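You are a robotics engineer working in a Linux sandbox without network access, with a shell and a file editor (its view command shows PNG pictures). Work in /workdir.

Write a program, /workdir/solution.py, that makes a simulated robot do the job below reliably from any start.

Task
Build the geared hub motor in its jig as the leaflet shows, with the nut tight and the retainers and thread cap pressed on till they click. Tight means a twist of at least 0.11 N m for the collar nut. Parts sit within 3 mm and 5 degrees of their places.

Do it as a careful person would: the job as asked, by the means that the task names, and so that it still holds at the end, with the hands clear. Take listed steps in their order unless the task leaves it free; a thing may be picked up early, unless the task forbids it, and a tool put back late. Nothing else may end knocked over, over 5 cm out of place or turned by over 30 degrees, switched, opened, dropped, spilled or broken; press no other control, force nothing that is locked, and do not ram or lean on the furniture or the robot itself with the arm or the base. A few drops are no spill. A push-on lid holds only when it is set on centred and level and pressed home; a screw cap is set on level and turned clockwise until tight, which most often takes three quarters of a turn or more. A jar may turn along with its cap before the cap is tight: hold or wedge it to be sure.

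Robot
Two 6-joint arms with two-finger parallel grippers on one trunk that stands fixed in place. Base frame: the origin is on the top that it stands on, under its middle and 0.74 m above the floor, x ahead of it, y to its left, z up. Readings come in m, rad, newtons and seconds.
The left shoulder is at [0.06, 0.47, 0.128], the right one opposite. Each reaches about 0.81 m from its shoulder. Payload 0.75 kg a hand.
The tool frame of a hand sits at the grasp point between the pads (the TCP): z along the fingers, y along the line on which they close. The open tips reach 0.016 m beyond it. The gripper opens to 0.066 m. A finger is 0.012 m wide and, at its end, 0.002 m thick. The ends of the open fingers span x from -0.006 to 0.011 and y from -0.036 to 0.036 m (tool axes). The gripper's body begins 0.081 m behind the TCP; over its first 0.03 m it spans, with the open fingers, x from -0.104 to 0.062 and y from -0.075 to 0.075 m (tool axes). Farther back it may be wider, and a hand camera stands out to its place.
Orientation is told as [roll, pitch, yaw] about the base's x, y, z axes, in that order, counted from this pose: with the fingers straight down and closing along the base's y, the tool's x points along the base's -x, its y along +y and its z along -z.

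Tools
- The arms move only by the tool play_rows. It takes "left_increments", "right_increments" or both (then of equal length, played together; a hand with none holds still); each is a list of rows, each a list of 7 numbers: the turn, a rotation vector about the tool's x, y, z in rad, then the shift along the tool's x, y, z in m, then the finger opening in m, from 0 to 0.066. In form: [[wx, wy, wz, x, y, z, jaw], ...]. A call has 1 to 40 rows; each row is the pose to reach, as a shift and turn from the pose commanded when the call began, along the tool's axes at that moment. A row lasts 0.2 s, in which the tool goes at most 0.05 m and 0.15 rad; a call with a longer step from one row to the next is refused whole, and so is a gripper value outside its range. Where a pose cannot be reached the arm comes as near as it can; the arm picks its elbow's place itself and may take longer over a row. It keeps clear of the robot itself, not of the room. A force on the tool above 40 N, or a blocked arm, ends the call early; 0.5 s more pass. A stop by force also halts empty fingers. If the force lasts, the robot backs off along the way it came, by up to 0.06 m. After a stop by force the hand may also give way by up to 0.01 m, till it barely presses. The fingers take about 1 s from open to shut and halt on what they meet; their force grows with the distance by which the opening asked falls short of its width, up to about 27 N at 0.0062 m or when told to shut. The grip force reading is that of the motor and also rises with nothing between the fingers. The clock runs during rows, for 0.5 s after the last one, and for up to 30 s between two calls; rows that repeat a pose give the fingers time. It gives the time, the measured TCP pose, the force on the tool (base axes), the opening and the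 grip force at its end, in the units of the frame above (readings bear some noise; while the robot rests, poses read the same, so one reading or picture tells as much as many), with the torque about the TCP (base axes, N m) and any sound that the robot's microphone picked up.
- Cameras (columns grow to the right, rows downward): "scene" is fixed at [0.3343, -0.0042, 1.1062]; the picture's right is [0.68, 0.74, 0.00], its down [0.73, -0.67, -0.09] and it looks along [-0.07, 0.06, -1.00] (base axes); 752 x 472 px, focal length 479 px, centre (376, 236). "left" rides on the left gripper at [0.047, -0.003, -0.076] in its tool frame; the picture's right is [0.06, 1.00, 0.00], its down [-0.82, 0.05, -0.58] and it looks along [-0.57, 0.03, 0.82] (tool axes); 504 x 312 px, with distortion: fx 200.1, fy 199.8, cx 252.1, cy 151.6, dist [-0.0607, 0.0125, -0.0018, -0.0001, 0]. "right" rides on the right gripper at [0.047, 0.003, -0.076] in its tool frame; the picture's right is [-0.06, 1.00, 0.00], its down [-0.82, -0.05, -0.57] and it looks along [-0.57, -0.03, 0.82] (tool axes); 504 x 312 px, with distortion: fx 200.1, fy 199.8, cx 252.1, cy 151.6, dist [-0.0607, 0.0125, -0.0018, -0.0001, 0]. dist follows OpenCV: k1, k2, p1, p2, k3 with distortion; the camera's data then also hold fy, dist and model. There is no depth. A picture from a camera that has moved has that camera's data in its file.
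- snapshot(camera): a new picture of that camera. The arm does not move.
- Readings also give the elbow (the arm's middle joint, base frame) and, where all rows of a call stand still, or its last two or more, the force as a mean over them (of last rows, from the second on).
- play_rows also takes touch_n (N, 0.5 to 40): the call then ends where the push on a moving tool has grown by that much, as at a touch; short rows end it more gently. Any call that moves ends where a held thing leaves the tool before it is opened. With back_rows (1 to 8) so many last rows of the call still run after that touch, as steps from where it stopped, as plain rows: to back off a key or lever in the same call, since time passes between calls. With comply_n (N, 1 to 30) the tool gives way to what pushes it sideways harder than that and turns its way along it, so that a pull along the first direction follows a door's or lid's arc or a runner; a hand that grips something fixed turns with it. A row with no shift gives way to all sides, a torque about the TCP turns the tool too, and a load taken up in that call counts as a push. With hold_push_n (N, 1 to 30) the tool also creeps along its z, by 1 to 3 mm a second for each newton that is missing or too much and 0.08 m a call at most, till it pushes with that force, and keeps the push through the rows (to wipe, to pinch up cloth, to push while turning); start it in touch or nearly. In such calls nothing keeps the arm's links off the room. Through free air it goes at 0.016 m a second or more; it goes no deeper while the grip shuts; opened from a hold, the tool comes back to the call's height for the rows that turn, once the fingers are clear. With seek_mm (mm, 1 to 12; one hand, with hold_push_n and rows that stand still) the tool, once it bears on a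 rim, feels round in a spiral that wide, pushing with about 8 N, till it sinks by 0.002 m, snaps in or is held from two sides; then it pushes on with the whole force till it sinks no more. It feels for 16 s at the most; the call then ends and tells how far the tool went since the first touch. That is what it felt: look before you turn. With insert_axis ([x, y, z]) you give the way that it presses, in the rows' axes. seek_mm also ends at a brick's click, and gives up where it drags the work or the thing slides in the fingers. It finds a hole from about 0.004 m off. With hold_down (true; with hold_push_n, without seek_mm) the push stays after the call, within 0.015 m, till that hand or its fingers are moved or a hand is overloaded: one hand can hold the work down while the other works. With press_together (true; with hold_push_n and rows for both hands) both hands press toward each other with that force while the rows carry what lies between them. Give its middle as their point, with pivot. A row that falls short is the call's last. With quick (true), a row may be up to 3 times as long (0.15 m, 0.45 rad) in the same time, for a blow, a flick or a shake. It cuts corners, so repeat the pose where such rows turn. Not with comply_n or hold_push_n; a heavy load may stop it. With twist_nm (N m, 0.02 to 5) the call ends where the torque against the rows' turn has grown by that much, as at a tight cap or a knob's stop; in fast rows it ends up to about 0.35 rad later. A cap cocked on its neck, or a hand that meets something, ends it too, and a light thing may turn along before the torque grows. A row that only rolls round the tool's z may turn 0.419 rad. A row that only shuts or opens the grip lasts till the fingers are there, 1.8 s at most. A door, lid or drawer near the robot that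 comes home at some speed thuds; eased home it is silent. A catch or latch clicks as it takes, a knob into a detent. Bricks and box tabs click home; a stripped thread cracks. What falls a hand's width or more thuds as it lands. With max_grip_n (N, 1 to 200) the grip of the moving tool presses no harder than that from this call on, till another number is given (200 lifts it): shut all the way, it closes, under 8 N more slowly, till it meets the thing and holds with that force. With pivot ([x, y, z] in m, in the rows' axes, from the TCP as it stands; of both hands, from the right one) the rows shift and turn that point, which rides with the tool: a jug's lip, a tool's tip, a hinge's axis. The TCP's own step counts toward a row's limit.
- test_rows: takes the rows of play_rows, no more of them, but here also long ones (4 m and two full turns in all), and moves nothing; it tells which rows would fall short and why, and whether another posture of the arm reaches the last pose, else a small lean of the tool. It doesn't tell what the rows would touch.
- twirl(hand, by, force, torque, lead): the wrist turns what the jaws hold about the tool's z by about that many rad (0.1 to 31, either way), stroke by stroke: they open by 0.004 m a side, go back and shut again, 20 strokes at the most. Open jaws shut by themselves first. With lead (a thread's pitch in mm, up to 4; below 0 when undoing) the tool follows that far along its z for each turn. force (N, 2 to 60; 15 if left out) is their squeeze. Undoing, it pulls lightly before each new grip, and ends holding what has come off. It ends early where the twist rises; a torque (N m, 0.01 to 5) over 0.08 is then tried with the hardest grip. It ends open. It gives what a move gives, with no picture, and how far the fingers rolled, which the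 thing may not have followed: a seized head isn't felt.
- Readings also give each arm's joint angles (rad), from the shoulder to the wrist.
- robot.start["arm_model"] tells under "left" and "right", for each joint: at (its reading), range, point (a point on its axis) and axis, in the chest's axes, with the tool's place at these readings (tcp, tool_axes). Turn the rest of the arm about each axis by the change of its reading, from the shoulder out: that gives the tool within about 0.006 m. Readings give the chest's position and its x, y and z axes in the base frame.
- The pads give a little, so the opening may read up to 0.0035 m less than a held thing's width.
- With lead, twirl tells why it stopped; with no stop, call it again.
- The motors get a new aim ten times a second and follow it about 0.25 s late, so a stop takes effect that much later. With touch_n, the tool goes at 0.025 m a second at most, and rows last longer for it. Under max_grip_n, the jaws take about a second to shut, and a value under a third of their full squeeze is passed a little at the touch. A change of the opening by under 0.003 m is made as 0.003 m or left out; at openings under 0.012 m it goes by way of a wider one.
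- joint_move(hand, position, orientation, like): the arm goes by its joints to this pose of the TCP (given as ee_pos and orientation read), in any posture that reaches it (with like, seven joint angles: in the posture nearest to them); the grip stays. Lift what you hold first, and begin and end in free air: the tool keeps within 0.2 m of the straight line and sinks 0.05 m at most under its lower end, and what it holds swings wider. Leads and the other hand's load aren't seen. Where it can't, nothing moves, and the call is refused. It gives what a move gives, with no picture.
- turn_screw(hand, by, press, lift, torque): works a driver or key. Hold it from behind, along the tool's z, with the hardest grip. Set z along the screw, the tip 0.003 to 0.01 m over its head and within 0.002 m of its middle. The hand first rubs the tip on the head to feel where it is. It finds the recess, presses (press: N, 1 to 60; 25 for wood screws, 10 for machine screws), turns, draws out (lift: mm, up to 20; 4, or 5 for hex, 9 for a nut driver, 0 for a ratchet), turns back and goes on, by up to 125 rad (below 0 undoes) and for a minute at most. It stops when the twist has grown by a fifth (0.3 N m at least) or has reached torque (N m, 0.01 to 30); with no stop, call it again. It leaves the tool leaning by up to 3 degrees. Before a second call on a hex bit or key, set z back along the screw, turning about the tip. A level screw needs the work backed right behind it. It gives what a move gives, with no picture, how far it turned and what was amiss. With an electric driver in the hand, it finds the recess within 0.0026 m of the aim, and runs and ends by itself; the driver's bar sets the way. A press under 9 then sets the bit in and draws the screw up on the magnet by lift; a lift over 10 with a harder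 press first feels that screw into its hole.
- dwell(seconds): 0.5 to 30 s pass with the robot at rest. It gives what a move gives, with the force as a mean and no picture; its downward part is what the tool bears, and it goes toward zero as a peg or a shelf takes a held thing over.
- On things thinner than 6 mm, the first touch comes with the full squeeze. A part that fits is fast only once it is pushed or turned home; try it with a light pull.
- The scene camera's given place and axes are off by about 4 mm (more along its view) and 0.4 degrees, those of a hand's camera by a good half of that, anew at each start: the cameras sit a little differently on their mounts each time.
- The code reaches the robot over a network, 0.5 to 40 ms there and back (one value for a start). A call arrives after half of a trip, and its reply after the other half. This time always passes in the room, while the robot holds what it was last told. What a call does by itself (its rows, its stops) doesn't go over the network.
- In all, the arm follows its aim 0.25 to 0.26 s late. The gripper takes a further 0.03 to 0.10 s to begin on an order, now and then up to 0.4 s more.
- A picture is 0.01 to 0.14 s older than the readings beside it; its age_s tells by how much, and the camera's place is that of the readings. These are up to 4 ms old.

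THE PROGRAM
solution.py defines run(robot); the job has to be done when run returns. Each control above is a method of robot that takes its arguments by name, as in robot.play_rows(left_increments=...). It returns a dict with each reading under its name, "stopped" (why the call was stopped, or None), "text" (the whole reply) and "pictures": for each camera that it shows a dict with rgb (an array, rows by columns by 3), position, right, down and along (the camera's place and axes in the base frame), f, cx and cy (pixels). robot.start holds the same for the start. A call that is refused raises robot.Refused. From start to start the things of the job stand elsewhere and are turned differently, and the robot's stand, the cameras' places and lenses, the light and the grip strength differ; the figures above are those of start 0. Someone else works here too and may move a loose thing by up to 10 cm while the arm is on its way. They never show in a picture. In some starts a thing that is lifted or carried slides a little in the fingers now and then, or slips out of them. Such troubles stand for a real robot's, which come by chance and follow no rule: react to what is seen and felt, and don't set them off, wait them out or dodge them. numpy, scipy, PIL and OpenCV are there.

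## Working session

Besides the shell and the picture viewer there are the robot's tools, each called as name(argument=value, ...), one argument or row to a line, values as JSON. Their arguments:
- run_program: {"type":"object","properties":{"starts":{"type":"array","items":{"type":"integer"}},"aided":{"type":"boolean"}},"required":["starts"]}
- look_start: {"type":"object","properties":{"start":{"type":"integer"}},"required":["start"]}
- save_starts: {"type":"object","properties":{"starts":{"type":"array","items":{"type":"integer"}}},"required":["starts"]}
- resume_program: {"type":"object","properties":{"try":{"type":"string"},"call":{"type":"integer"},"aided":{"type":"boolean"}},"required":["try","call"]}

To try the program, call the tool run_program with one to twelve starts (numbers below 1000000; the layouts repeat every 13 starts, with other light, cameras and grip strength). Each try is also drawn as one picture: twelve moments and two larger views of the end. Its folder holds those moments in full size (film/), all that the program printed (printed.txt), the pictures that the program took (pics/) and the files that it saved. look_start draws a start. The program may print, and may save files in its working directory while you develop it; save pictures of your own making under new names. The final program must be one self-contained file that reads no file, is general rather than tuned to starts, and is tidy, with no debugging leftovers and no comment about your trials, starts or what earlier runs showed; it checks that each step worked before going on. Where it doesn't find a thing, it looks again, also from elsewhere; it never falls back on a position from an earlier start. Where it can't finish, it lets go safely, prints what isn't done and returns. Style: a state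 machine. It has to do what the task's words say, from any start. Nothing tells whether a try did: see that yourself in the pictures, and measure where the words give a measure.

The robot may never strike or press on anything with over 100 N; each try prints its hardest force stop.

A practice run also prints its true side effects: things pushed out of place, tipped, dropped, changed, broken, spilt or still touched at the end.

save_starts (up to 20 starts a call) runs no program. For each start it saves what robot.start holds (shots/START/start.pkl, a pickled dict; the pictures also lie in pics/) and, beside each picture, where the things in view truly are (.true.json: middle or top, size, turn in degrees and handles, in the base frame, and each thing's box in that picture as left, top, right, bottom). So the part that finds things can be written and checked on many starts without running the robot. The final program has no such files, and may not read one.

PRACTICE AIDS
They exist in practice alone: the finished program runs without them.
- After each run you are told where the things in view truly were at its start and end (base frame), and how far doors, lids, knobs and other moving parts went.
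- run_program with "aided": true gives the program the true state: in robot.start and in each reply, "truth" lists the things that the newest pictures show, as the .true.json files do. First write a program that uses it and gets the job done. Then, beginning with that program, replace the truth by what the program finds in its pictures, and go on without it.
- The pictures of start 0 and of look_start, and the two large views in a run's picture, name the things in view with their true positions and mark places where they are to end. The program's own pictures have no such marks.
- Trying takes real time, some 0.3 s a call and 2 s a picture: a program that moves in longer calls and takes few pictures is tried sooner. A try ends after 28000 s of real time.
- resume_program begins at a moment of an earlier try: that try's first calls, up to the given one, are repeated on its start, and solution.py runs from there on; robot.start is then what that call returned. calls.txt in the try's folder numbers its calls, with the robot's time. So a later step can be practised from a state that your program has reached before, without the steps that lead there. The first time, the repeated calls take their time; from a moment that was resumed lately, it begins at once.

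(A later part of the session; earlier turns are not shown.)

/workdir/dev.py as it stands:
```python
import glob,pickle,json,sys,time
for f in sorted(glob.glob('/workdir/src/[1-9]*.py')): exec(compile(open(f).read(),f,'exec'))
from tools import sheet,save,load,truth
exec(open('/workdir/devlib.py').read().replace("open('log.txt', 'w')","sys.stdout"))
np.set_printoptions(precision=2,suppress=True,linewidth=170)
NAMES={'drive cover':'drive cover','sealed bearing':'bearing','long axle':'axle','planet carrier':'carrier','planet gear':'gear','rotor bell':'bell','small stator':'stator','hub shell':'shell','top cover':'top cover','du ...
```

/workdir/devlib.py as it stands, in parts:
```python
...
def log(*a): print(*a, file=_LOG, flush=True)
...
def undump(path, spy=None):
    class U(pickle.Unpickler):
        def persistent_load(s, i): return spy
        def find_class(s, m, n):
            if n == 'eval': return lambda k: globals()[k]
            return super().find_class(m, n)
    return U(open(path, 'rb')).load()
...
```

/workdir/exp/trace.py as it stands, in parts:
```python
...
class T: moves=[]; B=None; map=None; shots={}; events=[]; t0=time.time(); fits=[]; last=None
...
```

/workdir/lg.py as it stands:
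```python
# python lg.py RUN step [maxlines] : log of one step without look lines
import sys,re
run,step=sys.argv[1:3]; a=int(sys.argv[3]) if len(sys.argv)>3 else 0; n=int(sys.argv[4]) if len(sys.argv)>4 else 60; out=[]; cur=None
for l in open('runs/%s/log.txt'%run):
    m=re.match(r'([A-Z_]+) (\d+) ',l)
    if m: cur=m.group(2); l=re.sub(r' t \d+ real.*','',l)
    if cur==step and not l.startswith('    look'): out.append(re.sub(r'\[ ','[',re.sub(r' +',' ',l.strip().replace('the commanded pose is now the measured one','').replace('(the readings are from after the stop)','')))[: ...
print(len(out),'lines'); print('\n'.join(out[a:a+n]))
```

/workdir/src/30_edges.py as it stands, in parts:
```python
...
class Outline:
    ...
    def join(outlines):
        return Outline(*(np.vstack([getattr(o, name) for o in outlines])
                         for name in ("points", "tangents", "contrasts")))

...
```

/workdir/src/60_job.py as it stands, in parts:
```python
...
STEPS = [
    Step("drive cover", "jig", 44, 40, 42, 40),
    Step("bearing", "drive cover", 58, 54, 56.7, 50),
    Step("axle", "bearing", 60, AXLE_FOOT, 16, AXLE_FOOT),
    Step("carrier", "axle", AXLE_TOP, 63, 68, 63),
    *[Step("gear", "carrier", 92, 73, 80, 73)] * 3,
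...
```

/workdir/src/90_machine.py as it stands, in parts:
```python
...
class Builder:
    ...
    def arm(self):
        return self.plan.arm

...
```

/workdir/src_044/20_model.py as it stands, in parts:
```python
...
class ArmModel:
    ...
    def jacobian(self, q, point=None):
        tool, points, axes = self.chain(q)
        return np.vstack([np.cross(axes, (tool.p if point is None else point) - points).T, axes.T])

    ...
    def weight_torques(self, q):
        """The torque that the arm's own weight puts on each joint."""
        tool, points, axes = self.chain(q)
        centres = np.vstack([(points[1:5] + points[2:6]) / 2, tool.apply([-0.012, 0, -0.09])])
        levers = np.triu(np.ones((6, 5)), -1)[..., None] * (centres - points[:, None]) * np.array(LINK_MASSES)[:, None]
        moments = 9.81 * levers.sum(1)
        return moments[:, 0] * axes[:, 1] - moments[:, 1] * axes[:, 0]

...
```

```bash
cd /workdir && cat > t36.py <<'E'
from dev import *
W={'drive cover':1.9,'axle':1.6,'carrier':4.6,'bell':4.2,'stator':5.8,'shell':6.4,'top cover':3}
rows=[]
for run in sorted(glob.glob('runs/047_start*')):
    M=undump(run+'/moves.pkl'); B=undump(run+'/ck00.pkl')[0]
    for m,nx in zip(M,M[1:]):
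        if m['by'] not in('follow/line','follow/travel'): continue
        mod=B.cell.arms[m['hand']].model; q=m['q']; k=STEPS[m['step']].kind; lift=m['state']=='GRASP' and nx['state']!='GRASP'
        w=W.get(k,0)*(m['held'] or lift); T=lambda q:mod.weight_torques(q)[1]-w*mod.jacobian(q)[2,1]
        if m['aims'][-1][1]<m['q0'][1]-.03 and T(m['q0'])>8.3: rows.append((T(m['q0']),run[-2:],m['n'],m['hand'][0],k*(w>0),m['by'][7:],'end %.1f'%T(q),'moved %.0f lag %.0f'%((q[1]-m['q0'][1])*1e3,(q[1]-m['aims'][-1][1])*1e3),m['F'],nx['state'][:3]))
rows.sort(key=lambda r:-r[0])
seen={}
for r in rows:
    key=(r[1],r[4],r[5]); seen[key]=seen.get(key,0)+1
    if seen[key]<=1+(r[1]=='22')*2: print('%.1f'%r[0],*r[1:])
E
python t36.py | head -50
```

```text
11.6 22 562 r stator travel end 11.4 moved -16 lag 781 [-3.4 -8.  -3.9] REC
11.6 22 560 r stator line end 11.6 moved 2 lag 53 [ 0.4  2.1 -8.2] CAR
11.6 22 539 r stator line end 11.6 moved 2 lag 45 [ 0.3  1.3 -7.6] CAR
11.5 22 575 r stator line end 11.4 moved -7 lag 44 [ 6.2 13.3 -5.7] ALI
11.5 22 565 r stator travel end 11.2 moved -3 lag 755 [-1.8 -0.6 -2.5] REC
11.3 22 568 r stator travel end 11.1 moved -2 lag 641 [ 1.5  1.  -5.1] REC
11.3 22 670 r shell travel end 10.9 moved -15 lag 463 [-1.9  0.9 -5. ] REC
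11.3 22 668 r shell line end 11.3 moved -4 lag 45 [ 0.6  2.  -9. ] CAR
11.1 22 676 r shell travel end 10.9 moved -31 lag 531 [-2.6 -5.8 -7.5] REC
10.9 22 679 r shell travel end 8.5 moved -511 lag -12 [-1.8 -3.9 -7.6] ALI
10.9 22 671 r shell line end 10.8 moved 0 lag 38 [ 0.5  1.8 -7.5] CAR
10.9 15 566 l bell line end 10.9 moved 1 lag 89 [ 1.6 -9.4 -9.7] CAR
10.8 19 546 l bell travel end 10.7 moved -14 lag 735 [-0.8  1.6 -3.6] REC
10.8 17 496 l bell travel end 10.7 moved -30 lag 573 [ 0.1  4.9 -0.9] REC
10.8 19 474 l bell line end 10.8 moved -1 lag 81 [ -0.3 -14.6 -16.9] CAR
10.8 17 494 l bell line end 10.8 moved -2 lag 84 [ 1.2 -8.3 -7.8] CAR
10.8 15 463 l bell travel end 10.7 moved -9 lag 802 [ 0.  -3.5 -3.7] REC
10.5 13 456 l bell line end 10.5 moved -30 lag 48 [ 0.  -1.7 -7.6] CAR
10.5 14 534 l bell line end 10.5 moved -30 lag 50 [ 0.1 -0.9 -7.7] CAR
10.5 18 494 l bell line end 10.5 moved -21 lag 56 [ 0.6 -2.3 -7. ] CAR
10.5 20 499 l bell travel end 10.4 moved -18 lag 972 [-0.4 -0.4 -0.6] REC
10.5 14 536 l bell travel end 6.6 moved -727 lag 26 [ 1.4 -5.3 -3.1] ALI
10.5 20 497 l bell line end 10.5 moved -0 lag 86 [  0.5  -9.7 -10.7] CAR
10.5 13 485 l bell travel end 6.5 moved -736 lag 23 [ 2.8 -5.3 -3.2] ALI
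10.4 18 549 l bell travel end 5.8 moved -838 lag 30 [ 2.2 -4.2 -3.3] ALI
9.9 16 468 l bell travel end 9.9 moved -5 lag 705 [ 0.  -2.   1.2] REC
9.8 16 466 l bell line end 9.9 moved 2 lag 97 [  0.4 -16.2 -18.4] CAR
9.4 17 608 l stator line end 9.3 moved -4 lag 30 [ 2.5 -9.1 -1.5] ALI
8.8 13 526 l stator line end 8.7 moved -36 lag 37 [ 0.6 -0.2 -8. ] CAR
8.7 13 529 l stator travel end 8.8 moved -19 lag 33 [ 1.1 -1.6 -8.6] CAR
8.7 18 580 l stator line end 8.6 moved -6 lag 39 [ 1.8 -7.8 -3.3] ALI
8.5 22 681 r shell line end 8.1 moved -78 lag 16 [ 4.3  5.1 -2.9] ALI
8.5 15 557 l  line end 8.3 moved -63 lag 31 [-0.1 -1.5 -2.2] REA
8.4 15 655 l  travel end 2.8 moved -1249 lag 6 [ 3.5 -0.6  1.6] FIN
```

```bash
cd /workdir
python lg.py 047_start22 15 0 999 | awk '!/^[0-9]+ (part|tip)/ || NR%2==0 || NR>40'| cut -c1-130 | sed -n '2,75p'
```

```text
CHOOSE 15 seal call 816
plan left to axle m3.3 at [170. 215. 0.] lean -10 twist 7 -> -163
REACH 15 seal call 816
fit seal s0.72 n81 at [169.8 214.9 0. ] d [-0.1 -0.1 0. ] [0. 0. 0.] tilt 0.0 ERR [0.4 -0.4 -0.5] tilt 0
GRASP 15 seal call 820
822 tip [-0.2 -0.2 2.2] F [-0.2 -0.6 1.4] T -0.03 w 50.0
fit seal s0.55 n73 at [169.9 215.1 0. ] d [0.1 0.2 0. ] [0. 0. 0.] tilt 0.0 ERR [-0.5 -0.3 -0.5] tilt 0
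CARRY 15 seal call 825
fit seal s0.71 n72 at [171.6 213.9 39.8] d [0.2 -0.3 -0.8] [-0.9 -0.6 -0. ] tilt 1.3 ERR [0.2 -0.4 -0.7] tilt 0
fit seal s0.75 n72 at [171.7 213.7 39. ] d [0.4 -0.6 -1.6] [-1.2 -0.8 -0. ] tilt 1.6 ERR [0.3 -0.6 -1.5] tilt 0
ALIGN 15 seal call 828
fit seal s0.49 n69 at [174.8 -56. 211.1] d [-0. 0. -0.2] [2. 1.2 0. ] tilt 2.4 ERR [-0.2 -0.4 -0.4] tilt 1
fit seal s0.45 n67 at [174.7 -55.8 210.8] d [-0.1 0.1 -0.5] [3. 1.8 0. ] tilt 3.6 ERR [-0.2 -0.4 -0.7] tilt 1
830 part [-0.4 -1.6 200.4] tilt 0.2 F [1.5 -6.8 2.7] T 0.02 w 34.3
832 part [-0.5 0.2 200.9] tilt 0.1 F [0.5 -1.5 -0.8] T -0.01 w 34.3
INSERT 15 seal call 832
833 part [1.3 0.3 197.4] tilt 0.1 F [1.7 -7. 2.5] T 0.00 w 34.3
835 part [1.4 0.5 195.4] tilt 0.2 F [1.5 -7.2 2.9] T -0.01 w 34.3
837 part [1.8 0.8 195.5] tilt 0.3 F [1.3 -7.8 4.8] T -0.04 w 34.3
839 part [2.4 0.8 195.3] tilt 0.1 F [-0.8 -3.1 6.4] T 0.02 w 35.4
841 part [3.9 1.8 186.6] tilt 0.9 F [0.2 -0.5 10.3] T -0.02 w 35.4
RELEASE 15 seal call 841
842 tip [0.5 -0.2 188.1] F [1.2 -8.3 1.5] T -0.01 w 35.4
844 tip [2.8 -2.9 213.7] F [-1.2 6.5 -3. ] T -0.04 w 50.3
CHECK 15 seal call 844
fit axle s0.52 n70 at [176.2 -58.8 12. ] d [0. 0. 0.] [0.1 0.1 -0. ] tilt 0.1 ERR [0.2 0.1 -0. ] tilt 0
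fit seal s0.51 n204 at [176.3 -56.6 194.6] d [-0. 1.9 8. ] [-0.7 -0.7 -0. ] tilt 1.1 ERR [0.2 0.2 0.1] tilt 13
fit seal s0.61 n203 at [176.5 -57.1 194.6] d [0.2 -0.5 -0. ] [-7. -2. 0.] tilt 8.3 ERR [0.2 0.3 0. ] tilt 13
ASTRAY
CHOOSE 15 seal call 848
plan left to bench m3.3 at [176. -57. 195.] lean -10 twist -163 -> 7
REACH 15 seal call 848
fit seal s0.65 n99 at [175.8 -57.2 194.1] d [-0.7 -0.1 -0.5] [-1.1 -0.2 0. ] tilt 9.4 ERR [-0.5 0.2 -0.4] tilt 13
GRASP 15 seal call 852
853 tip [-1. -1.2 208.5] F [1.2 -7.9 2.2] T 0.00 w 50.0
854 tip [-0.8 -0.6 207. ] F [1.9 -7. 1.9] T -0.02 w 50.0
855 tip [-1.1 1.6 211.7] F [0.7 -4.6 0.1] T -0.02 w 50.0
856 tip [0.4 0.3 195.4] F [1.9 -7.3 2.3] T 0.02 w 50.0
857 tip [-0.1 0.1 196. ] F [1.7 -7. 3.1] T -0.01 w 35.7
fit seal s0.61 n83 at [176.1 -57.2 194.1] d [0.4 0. -0. ] [-0.7 0.2 0. ] tilt 10.0 ERR [-0.2 -0.7 -0.5] tilt 13
859 part [5.3 -269.6 232.4] tilt 9.8 F [-2.1 5.4 -3.6] T 0.00 w 35.7
CARRY 15 seal call 859
fit seal s0.65 n79 at [175.3 -54.4 232.2] d [-0.2 -0. 0. ] [-2.1 -0.9 -0. ] tilt 12.0 ERR [-0.1 0.2 -1.4] tilt 13
fit seal s0.51 n71 at [174.9 -53.8 230.3] d [-0.6 0.6 -1.9] [10.3 5.8 -0.1] tilt 3.4 ERR [-0. -0.1 -3.2] tilt 13
SET_ASIDE 15 seal call 860
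CARRY 15 seal call 860
fit seal s0.65 n79 at [175.2 -54.4 232.4] d [-0. -0. -0.] [-0.2 0.1 -0. ] tilt 12.1 ERR [-0.2 0.2 -1.2] tilt 13
fit seal s0.64 n79 at [175.2 -54.4 232.4] d [-0. -0. -0.] [-0.2 0.1 -0. ] tilt 12.2 ERR [-0.2 0.2 -1.3] tilt 13
SET_ASIDE 15 seal call 861
CARRY 15 seal call 861
fit seal s0.64 n80 at [175.3 -54.5 232.4] d [-0. -0. 0.] [-0.1 0.1 -0. ] tilt 12.2 ERR [-0.1 0.2 -1.2] tilt 13
fit seal s0.63 n79 at [175.3 -54.5 232.4] d [-0. 0. -0.] [0. 0.1 -0. ] tilt 12.1 ERR [-0.1 0.1 -1.2] tilt 13
SET_ASIDE 15 seal call 862
CARRY 15 seal call 862
fit seal s0.65 n80 at [175.2 -54.5 232.4] d [0. -0. 0.] [-0. 0. -0.] tilt 12.2 ERR [-0.2 0.1 -1.2] tilt 13
fit seal s0.65 n80 at [175.2 -54.5 232.4] d [0. -0. -0.] [0. 0. -0.] tilt 12.2 ERR [-0.2 0.1 -1.2] tilt 13
SET_ASIDE 15 seal call 863
CARRY 15 seal call 863
fit seal s0.65 n79 at [175.2 -54.4 232.4] d [-0. 0. 0.] [0. 0. 0.] tilt 12.2 ERR [-0.1 0.2 -1.2] tilt 13
fit seal s0.65 n79 at [175.3 -54.4 232.4] d [0. -0. 0.] [0. 0. 0.] tilt 12.2 ERR [-0.1 0.2 -1.2] tilt 13
SET_ASIDE 15 seal call 864
CARRY 15 seal call 864
fit seal s0.65 n80 at [175.2 -54.5 232.4] d [0. -0. -0.] [-0.1 -0. -0. ] tilt 12.3 ERR [-0.1 0.1 -1.2] tilt 13
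fit seal s0.64 n80 at [175.2 -54.5 232.4] d [0. -0. -0.] [-0.1 -0. -0. ] tilt 12.3 ERR [-0.1 0.1 -1.2] tilt 13
SET_ASIDE 15 seal call 865
CARRY 15 seal call 865
fit seal s0.67 n79 at [175.3 -54.5 232.4] d [0. 0. 0.] [0. 0. -0.] tilt 12.3 ERR [-0.1 0.1 -1.2] tilt 13
fit seal s0.65 n80 at [175.3 -54.5 232.4] d [0. -0. 0.] [0. 0. 0.] tilt 12.2 ERR [-0.1 0.1 -1.2] tilt 13
SET_ASIDE 15 seal call 866
CARRY 15 seal call 866
fit seal s0.66 n79 at [175.2 -54.5 232.4] d [-0. 0. -0.] [0.1 0. 0. ] tilt 12.2 ERR [-0.2 0.1 -1.2] tilt 13
fit seal s0.64 n80 at [175.2 -54.5 232.4] d [-0. 0. 0.] [0.1 -0. 0. ] tilt 12.2 ERR [-0.2 0.1 -1.2] tilt 13
SET_ASIDE 15 seal call 867
CARRY 15 seal call 867
```

```bash
cd /workdir && for s in 13 14; do python lg.py 047_start$s 7 0 999 | sed -n '/^PRESS/,$p' | grep -v "fit axle\|fit carrier" | cut -c1-125; done | head -78
```

```text
PRESS 7 retainer call 326
327 tip [-34.3 -0.2 129.7] F [-2.1 4.7 2.5] T 0.04 w 0.0
SETBACK the left arm was stopped: stopped in row 7 (left hand): the held thing left the tool; 
RECOVER 7 retainer call 327
328 tip [-34.2 -0.9 170.5] F [-0.2 -1.6 -1.6] T -0.01 w 0.0
CHECK 7 retainer call 328
fit retainer s0.83 n153 at [198.4 44.3 86.2] d [0.3 0.1 -0.1] [0.3 0.2 -0. ] tilt 1.8 ERR [-70.8 -79.7 85.7] tilt 0
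fit retainer s0.82 n153 at [198.3 44.4 86.1] d [-0. 0.1 -0. ] [1.2 0.5 -0. ] tilt 3.1 ERR [-70.8 -79.7 85.6] tilt 0
PRESS 7 retainer call 332
333 tip [21.4 38.1 110.3] F [-0.8 -0.4 1.6] T -0.02 w 0.0
334 tip [-2.7 -4.5 114.2] F [-1.8 3.1 0.2] T -0.07 w 0.0
336 tip [-2.7 -3.2 100.6] F [0.4 -0.9 1.4] T -0.04 w 0.0
337 tip [-2.1 -3.5 100.6] F [0.4 -0.4 1.7] T -0.07 w 0.0
338 tip [-2.3 -3.7 98.3] F [-0.3 1.4 4. ] T 0.00 w 0.0
339 tip [-2.2 -3.8 98. ] F [-0.5 1.4 6.4] T -0.07 w 0.0
340 tip [-2.2 -3.8 98. ] F [0.2 0. 5.8] T -0.03 w 0.0
341 tip [-2.2 -3.7 97.8] F [0.3 -1.6 9.2] T 0.02 w 0.0
342 tip [-2.2 -3.5 97.4] F [0.5 0. 14.5] T -0.02 w 0.0
343 tip [-2.1 -2.6 96.4] F [-0.1 -0.8 16. ] T 0.03 w 0.0
344 tip [-2. -3.4 96. ] F [1.6 0. 24.3] T -0.09 w 0.0 ['snap']
345 tip [-2. -3.6 96.6] F [0.8 -0.8 3. ] T 0.00 w 0.0
346 tip [-3.3 -4.5 112.7] F [-0.2 -0.3 -2.5] T 0.05 w 0.0
CHECK 7 retainer call 346
fit retainer s0.84 n153 at [198.1 44.9 84.5] d [0.2 -0. -0. ] [-0. 0.2 -0. ] tilt 0.8 ERR [-71.1 -79. 84. ] tilt 0
fit retainer s0.84 n154 at [198. 44.9 84.5] d [-0.1 0. 0. ] [0. 0.5 -0. ] tilt 1.3 ERR [-71.1 -79. 84. ] tilt 0
PRESS 7 retainer call 347
348 tip [-3.6 -0.9 112.3] F [-2.7 4.3 -1.6] T 0.03 w 0.0
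350 tip [-4.1 -1.1 98.6] F [0.1 -0.7 1.6] T -0.06 w 0.0
351 tip [-3.1 -1.1 96.7] F [2.8 -2.8 11.1] T -0.05 w 0.0
352 tip [-3.1 -1. 96.6] F [1. -1.2 11.3] T -0.04 w 0.0
353 tip [-3.1 -1. 96.6] F [1.7 -1.1 11.2] T 0.03 w 0.0
354 tip [-3.1 -1. 96.5] F [1.6 -1.2 13.6] T -0.02 w 0.0
355 tip [-3.1 -0.3 95.8] F [1.4 -0.7 14.8] T -0.04 w 0.0
356 tip [-3. 0.1 95.3] F [3.8 -2.1 20.7] T -0.03 w 0.0
357 tip [-3. 0.6 94.7] F [1. 0.1 22.1] T 0.04 w 0.0
358 tip [-2.9 0.7 94.6] F [2. -1.5 27.4] T -0.06 w 0.0
359 tip [-2.8 0.7 95. ] F [1.5 -2.2 9.5] T -0.02 w 0.0
360 tip [-4.9 -0.5 112.4] F [0.6 0.1 -1.9] T 0.03 w 0.0
CHECK 7 retainer call 360
fit retainer s0.73 n153 at [200.4 48.1 83.9] d [0.1 -0.7 -0.6] [0.1 0. -0. ] tilt 1.4 ERR [-160.6 22.5 83.4] tilt 0
fit retainer s0.72 n153 at [200.5 48.1 83.9] d [0. -0. -0.1] [0.2 0.2 -0. ] tilt 1.7 ERR [-160.6 22.5 83.3] tilt 0
PRESS 7 retainer call 364
365 tip [-2.2 44.1 110.4] F [-1.5 2. -1.7] T 0.06 w 0.0
366 tip [-0.8 -3.1 109.7] F [-1.5 3.2 -1.2] T 0.05 w 0.0
368 tip [-2.5 -2.4 98.1] F [-0.1 1. 0.6] T 0.02 w 0.0
369 tip [-1.2 -3.3 98.6] F [-0.9 -0.8 1. ] T -0.08 w 0.0
370 tip [-1.5 -3.6 95.9] F [0.1 0.1 3.7] T -0.01 w 0.0
371 tip [-1.3 -3.5 95.4] F [0.7 0.2 9.1] T 0.02 w 0.0
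372 tip [-1. -3.2 95.5] F [-0.7 0.4 13.8] T 0.08 w 0.0
373 tip [-1. -3.1 95.4] F [0.8 0.1 17.8] T 0.10 w 0.0
374 tip [-1. -3. 95.3] F [2.6 -1.5 22. ] T -0.03 w 0.0 ['snap']
375 tip [-0.9 -3.1 95.7] F [-0.6 0.9 8.9] T -0.01 w 0.0
376 tip [-2. -2.9 110.8] F [0.1 -0.8 -2.3] T 0.09 w 0.0
CHECK 7 retainer call 376
fit retainer s0.72 n153 at [200.9 48.8 83.9] d [0.3 -0.9 -0.6] [-0.2 0.1 0. ] tilt 1.8 ERR [-160.1 23.2 83.4] tilt 0
fit retainer s0.70 n151 at [200.9 48.5 83.9] d [0. -0.3 -0.1] [-2.8 -0.1 0. ] tilt 3.2 ERR [-160.1 23.1 83.4] tilt 0
```

```bash
cd /workdir && python lg.py 047_start14 9 0 999 | sed -n '/^ALIGN/,$p' | awk '/^fit retainer/{if(!(k++%2))print;next} /^(ALIGN|INSERT|RELEASE|fit carrier)/{if(p)print p; p=""; print; next} /^[0-9]+ part/{p=$0}' | cut -c1-125 | head -44
```

```text
ALIGN 9 retainer call 448
fit retainer s0.80 n43 at [164. 14.1 105.8] d [-0. 0.1 0.1] [0.3 0.1 0. ] tilt 1.0 ERR [17.9 -46.7 20.3] tilt 1
fit carrier s0.62 n264 at [169.6 42.3 63. ] d [0.2 0.4 0. ] [0. -0. -2.6] tilt 0.6 ERR [0.2 0.3 -0. ] tilt 1
451 part [0. -0.5 96.5] tilt 0.1 F [0.6 0.4 0.7] T 0.03 w 13.0
INSERT 9 retainer call 451
459 part [-0.1 0.2 98.4] tilt 0.1 F [-0.5 0.7 -2.3] T 0.04 w 13.0
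ALIGN 9 retainer call 459
fit retainer s0.90 n44 at [162.6 12.8 98.6] d [-0.1 -0.4 0.1] [-2.5 0.6 -0. ] tilt 2.3 ERR [14.5 -48.9 13.1] tilt 0
fit carrier s0.70 n208 at [169.1 43.1 63. ] d [-0.5 0.8 0. ] [0. -0. 0.9] tilt 0.6 ERR [-1.3 1. -0. ] tilt 0
462 part [0.2 -0. 92.3] tilt 0.3 F [1.5 3.4 -0.7] T -0.01 w 13.0
INSERT 9 retainer call 462
466 part [0. 1. 98.7] tilt 0.1 F [1. 0.9 -3.6] T 0.00 w 13.0
ALIGN 9 retainer call 466
fit retainer s0.87 n44 at [162.2 12.9 99. ] d [-0.1 -0.3 0.1] [-2.6 0.5 -0. ] tilt 2.4 ERR [14.2 -49.7 13.5] tilt 0
fit carrier s0.71 n222 at [169.2 43.2 63. ] d [0.2 0.1 0. ] [-0. 0. -0.4] tilt 0.6 ERR [-1.2 1.1 -0. ] tilt 0
471 part [-1.9 -1. 91.9] tilt 0.4 F [1.6 3.7 -1.3] T 0.00 w 13.0
INSERT 9 retainer call 471
475 part [-0.7 -0.7 98.3] tilt 0.1 F [0.4 0.1 -3.1] T -0.04 w 13.0
ALIGN 9 retainer call 475
fit retainer s0.76 n44 at [163.7 13.7 98.4] d [-0. -0.2 0. ] [-1.1 0.1 -0. ] tilt 1.1 ERR [15.6 -49. 12.9] tilt 0
fit carrier s0.64 n243 at [169.9 42.8 63. ] d [0.6 -0.4 0. ] [-0. -0. -1.5] tilt 0.6 ERR [-0.5 0.7 -0. ] tilt 0
479 part [1. 1.1 93.4] tilt 0.2 F [-0.1 2.4 -1. ] T 0.03 w 13.0
INSERT 9 retainer call 479
484 part [0.5 1.2 98.4] tilt 0.2 F [-0.3 0.1 -2.7] T 0.00 w 13.0
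ALIGN 9 retainer call 484
fit retainer s0.78 n44 at [161.4 12.9 98.9] d [-0. -0.2 0.1] [-1.7 0.4 -0. ] tilt 1.4 ERR [13.3 -49.8 13.4] tilt 0
fit carrier s0.64 n240 at [169.3 42.9 63. ] d [-0.5 0.1 0. ] [-0. -0. 0.] tilt 0.6 ERR [-1.1 0.8 -0. ] tilt 0
487 part [0.7 -0.8 92.6] tilt 0.3 F [0.2 1.6 0.8] T 0.03 w 13.0
INSERT 9 retainer call 487
492 part [1.6 -1.4 100.5] tilt 0.2 F [0.3 0.9 -1.5] T -0.04 w 13.0
ALIGN 9 retainer call 492
fit retainer s0.67 n43 at [162. 15.9 100.6] d [0. -0.1 -0. ] [-1. -0.1 -0. ] tilt 1.1 ERR [13.9 -46.8 15.1] tilt 0
fit carrier s0.60 n288 at [169.5 42.7 63. ] d [0.1 -0.2 0. ] [0. 0. -0.2] tilt 0.6 ERR [-0.9 0.7 -0. ] tilt 0
494 part [-0.3 1.1 93.3] tilt 0.3 F [-0.3 -0.3 0.8] T 0.02 w 13.0
INSERT 9 retainer call 494
497 part [-1.3 1. 87. ] tilt 0.3 F [0.3 0.9 1.4] T -0.05 w 13.0
RELEASE 9 retainer call 497
fit carrier s0.54 n1081 at [169.5 42.8 63. ] d [-0.4 0.1 0. ] [0. -0. 0.4] tilt 0.1 ERR [-0.7 0.8 -0. ] tilt 0
fit retainer s0.83 n149 at [163. 12.7 85.7] d [0.2 -0.9 1.2] [-0.3 -0.1 0. ] tilt 0.4 ERR [15. -50.1 0.2] tilt 0
fit carrier s0.60 n1116 at [169.5 42. 63. ] d [0.1 0.2 0. ] [0. 0. 0.1] tilt 0.9 ERR [-0.8 0.7 -0. ] tilt 1
fit retainer s0.67 n147 at [163. 11.8 84.4] d [0.2 -0.5 -0.1] [0.1 -0.1 -0. ] tilt 1.1 ERR [14.9 -50.1 -1.1] tilt 1
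```

```bash
cd /workdir && cat > t37.py <<'E'
# presses of click parts: last forces and heights
import sys,re,glob
for run in sorted(glob.glob('runs/%s*'%sys.argv[1])):
    cur=None; out=[]; rows=[]
    for l in open(run+'/log.txt'):
        m=re.match(r'([A-Z_]+) (\d+) ',l)
        if m:
            if cur and rows:
                F=[r[1] for r in rows]; i=max(range(len(F)),key=F.__getitem__); out.append('%s:%.0f@%.1f%s'%(cur,F[i],rows[i][0],'s' if any(r[2] for r in rows) else ''))
            rows=[]; cur=m.group(2) if m.group(1)=='PRESS' else None
        m=re.match(r' +\d+ tip \[(.*?)\] F \[(.*?)\]',l)
        if m and cur: rows.append((float(m.group(1).split()[2]),float(m.group(2).split()[2]),'snap' in l))
    print(run[-7:],' '.join(out))
E
python t37.py 047; for s in 18 20; do python lg.py 047_start$s 5 0 999 | sed -n '/^ALIGN/,/^RELEASE/p' | awk '/^fit gear/{if(!(k++%2))print;next} /^(ALIGN|INSERT|RELEASE|fit carrier)/{print; next} /^[0-9]+ part/{print}' | cut -c1-115 | head -20; done
```

```text
start13 1:17@59.7 7:2@129.7 7:24@96.0s 8:16@95.4s 9:23@95.5s 11:14@138.1 11:14@137.9 11:14@137.9 11:20@137.9 11:15@138.0
start14 1:20@61.3 7:27@94.6 7:22@95.3s 8:16@95.4s 9:19@94.8s 11:16@138.1 11:13@138.2 11:15@138.1 11:17@138.1 11:16@137.9
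start15 1:21@60.7 7:27@94.8 7:17@95.5s 8:20@95.5s 9:16@96.0s
start16 1:18@60.1 7:33@94.8 7:18@95.8s 8:19@95.3s 9:15@95.5s 11:14@138.1 11:14@138.1 11:16@138.2 11:15@138.1 11:14@138.0
start17 1:20@60.4 7:28@94.1 7:14@95.1s 8:12@95.3s 9:20@95.0s 11:21@137.7 11:16@137.8 11:15@137.8 11:16@138.5 11:15@138.7
start18 1:15@60.1 7:14@95.2s 8:21@95.3s 9:12@96.9s 11:13@138.0 11:13@138.0 11:14@138.2 11:14@138.0 11:14@138.1
start19 1:20@60.3 7:29@95.0 7:16@95.6s 8:19@95.4s 9:17@95.6s
start20 1:22@60.6 7:11@96.0s 8:11@95.8s 9:14@95.2s 11:13@138.5 11:17@138.3 11:14@138.6 11:18@138.8 11:16@138.6
start21 1:19@60.2
start22 1:16@60.3 7:15@94.6s 8:15@95.4s 9:21@95.6s 14:27@148.8
ALIGN 5 gear call 270
fit gear s0.77 n152 at [202.5 51.1 101.6] d [-0.2 0.1 -0.1] [0.2 0. -0. ] tilt 0.3 ERR [0.1 -0.3 0.6] tilt 1
fit carrier s0.65 n152 at [172.8 40. 63. ] d [-0.1 -0.4 0. ] [-0. -0. 0.5] tilt 0.1 ERR [-0.6 -0.4 0. ] tilt 0
272 part [-0.2 -0.3 96.3] tilt 0.3 F [-3.5 -7.1 -2.2] T -0.04 w 33.9
INSERT 5 gear call 272
273 part [-0.2 1.2 96.9] tilt 0.1 F [2.2 5.2 -0.1] T 0.04 w 33.9
274 part [-0.2 1.2 96.9] tilt 0.1 F [2.6 5.7 -0.5] T 0.04 w 33.9
275 part [-0.4 1.5 94.4] tilt 0.4 F [0.7 -0.2 -0.5] T -0.06 w 33.9
276 part [-0.5 0.9 91.9] tilt 0.3 F [-1.3 -6.5 8.2] T -0.05 w 33.9
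277 part [-0.2 -0.2 91.8] tilt 0.4 F [0.2 1.2 10. ] T 0.03 w 33.9
278 part [-0.2 -0.2 91.8] tilt 0.4 F [0.2 1.1 8.9] T 0.07 w 33.9
279 part [0.6 -0.4 103. ] tilt 0.2 F [-0.8 0. -3.2] T -0.05 w 33.9
ALIGN 5 gear call 279
fit gear s0.83 n152 at [197.8 56.8 102.7] d [-0.2 -0. -0.2] [-0.4 -0.3 0. ] tilt 0.7 ERR [-0.7 -0.5 -0.3] tilt 1
fit carrier s0.64 n166 at [173.2 40. 63. ] d [0.4 -0. 0. ] [0. -0. 5.4] tilt 0.1 ERR [-0.2 -0.4 0. ] tilt 0
281 part [-1.1 -0.3 94.3] tilt 0.5 F [4.2 6.4 0.2] T 0.06 w 33.9
282 part [-0.7 0.7 94.7] tilt 0.6 F [-0.2 0.3 -0.8] T -0.08 w 33.9
283 part [-0.3 0.4 95.6] tilt 0.6 F [-2.1 -2.3 -1.4] T 0.02 w 33.9
INSERT 5 gear call 283
284 part [0.1 0.7 88.3] tilt 0.4 F [0.2 2.3 0.6] T 0.04 w 33.9
ALIGN 5 gear call 282
fit gear s0.69 n153 at [159.4 10.1 103.9] d [0.1 0.2 -0.1] [0.1 -0.1 -0. ] tilt 0.3 ERR [-0.2 -0.7 -0.1] tilt 1
fit carrier s0.56 n112 at [165.5 39.6 63. ] d [0.5 -0.2 0. ] [0. 0. -6.5] tilt 0.0 ERR [-0.2 -0.2 -0. ] tilt 0
284 part [-0.2 -1.7 95.7] tilt 0.2 F [-2.3 -2.9 -0.3] T -0.03 w 34.2
285 part [0.2 -1.6 95.7] tilt 0.1 F [0.4 -0.1 -0.2] T 0.00 w 34.2
286 part [0.2 -1.1 95.5] tilt 0.2 F [-0.7 -0.9 -0.9] T 0.02 w 34.2
287 part [0.3 -1.1 95.7] tilt 0.2 F [-0.8 0.8 -0.8] T -0.05 w 34.2
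INSERT 5 gear call 287
288 part [-1.6 1.7 91.9] tilt 0.6 F [0.5 0. 2.7] T 0.03 w 34.2
289 part [-0.7 0.3 91.7] tilt 0.1 F [-0.3 -0.1 4.2] T 0.04 w 34.2
290 part [-0.5 0.1 91.7] tilt 0.1 F [0.9 -0.8 4.1] T 0.05 w 34.2
291 part [-0.2 0. 91.6] tilt 0.3 F [1.2 -1.5 9.7] T -0.02 w 34.2
292 part [0.5 2.6 101.1] tilt 0.1 F [0.3 1.1 -3.9] T -0.03 w 34.2
ALIGN 5 gear call 292
fit gear s0.69 n153 at [163. 7.8 101.4] d [0. 0.2 -0.1] [0.3 -0.2 -0. ] tilt 0.4 ERR [-0.5 -0.1 0.4] tilt 1
fit carrier s0.54 n87 at [165.3 39.5 63. ] d [-0.2 -0.1 0. ] [-0. -0. 3.3] tilt 0.0 ERR [-0.4 -0.3 -0. ] tilt 0
294 part [-0.7 2.5 92.4] tilt 0.6 F [-0.3 -1.2 0.7] T 0.00 w 34.2
295 part [-0.2 -0.3 95.3] tilt 0.1 F [-0.4 -2.8 -1.2] T -0.04 w 34.2
INSERT 5 gear call 295
296 part [-1. 0.6 92.6] tilt 0.2 F [-0.2 0.2 1. ] T -0.04 w 34.2
```

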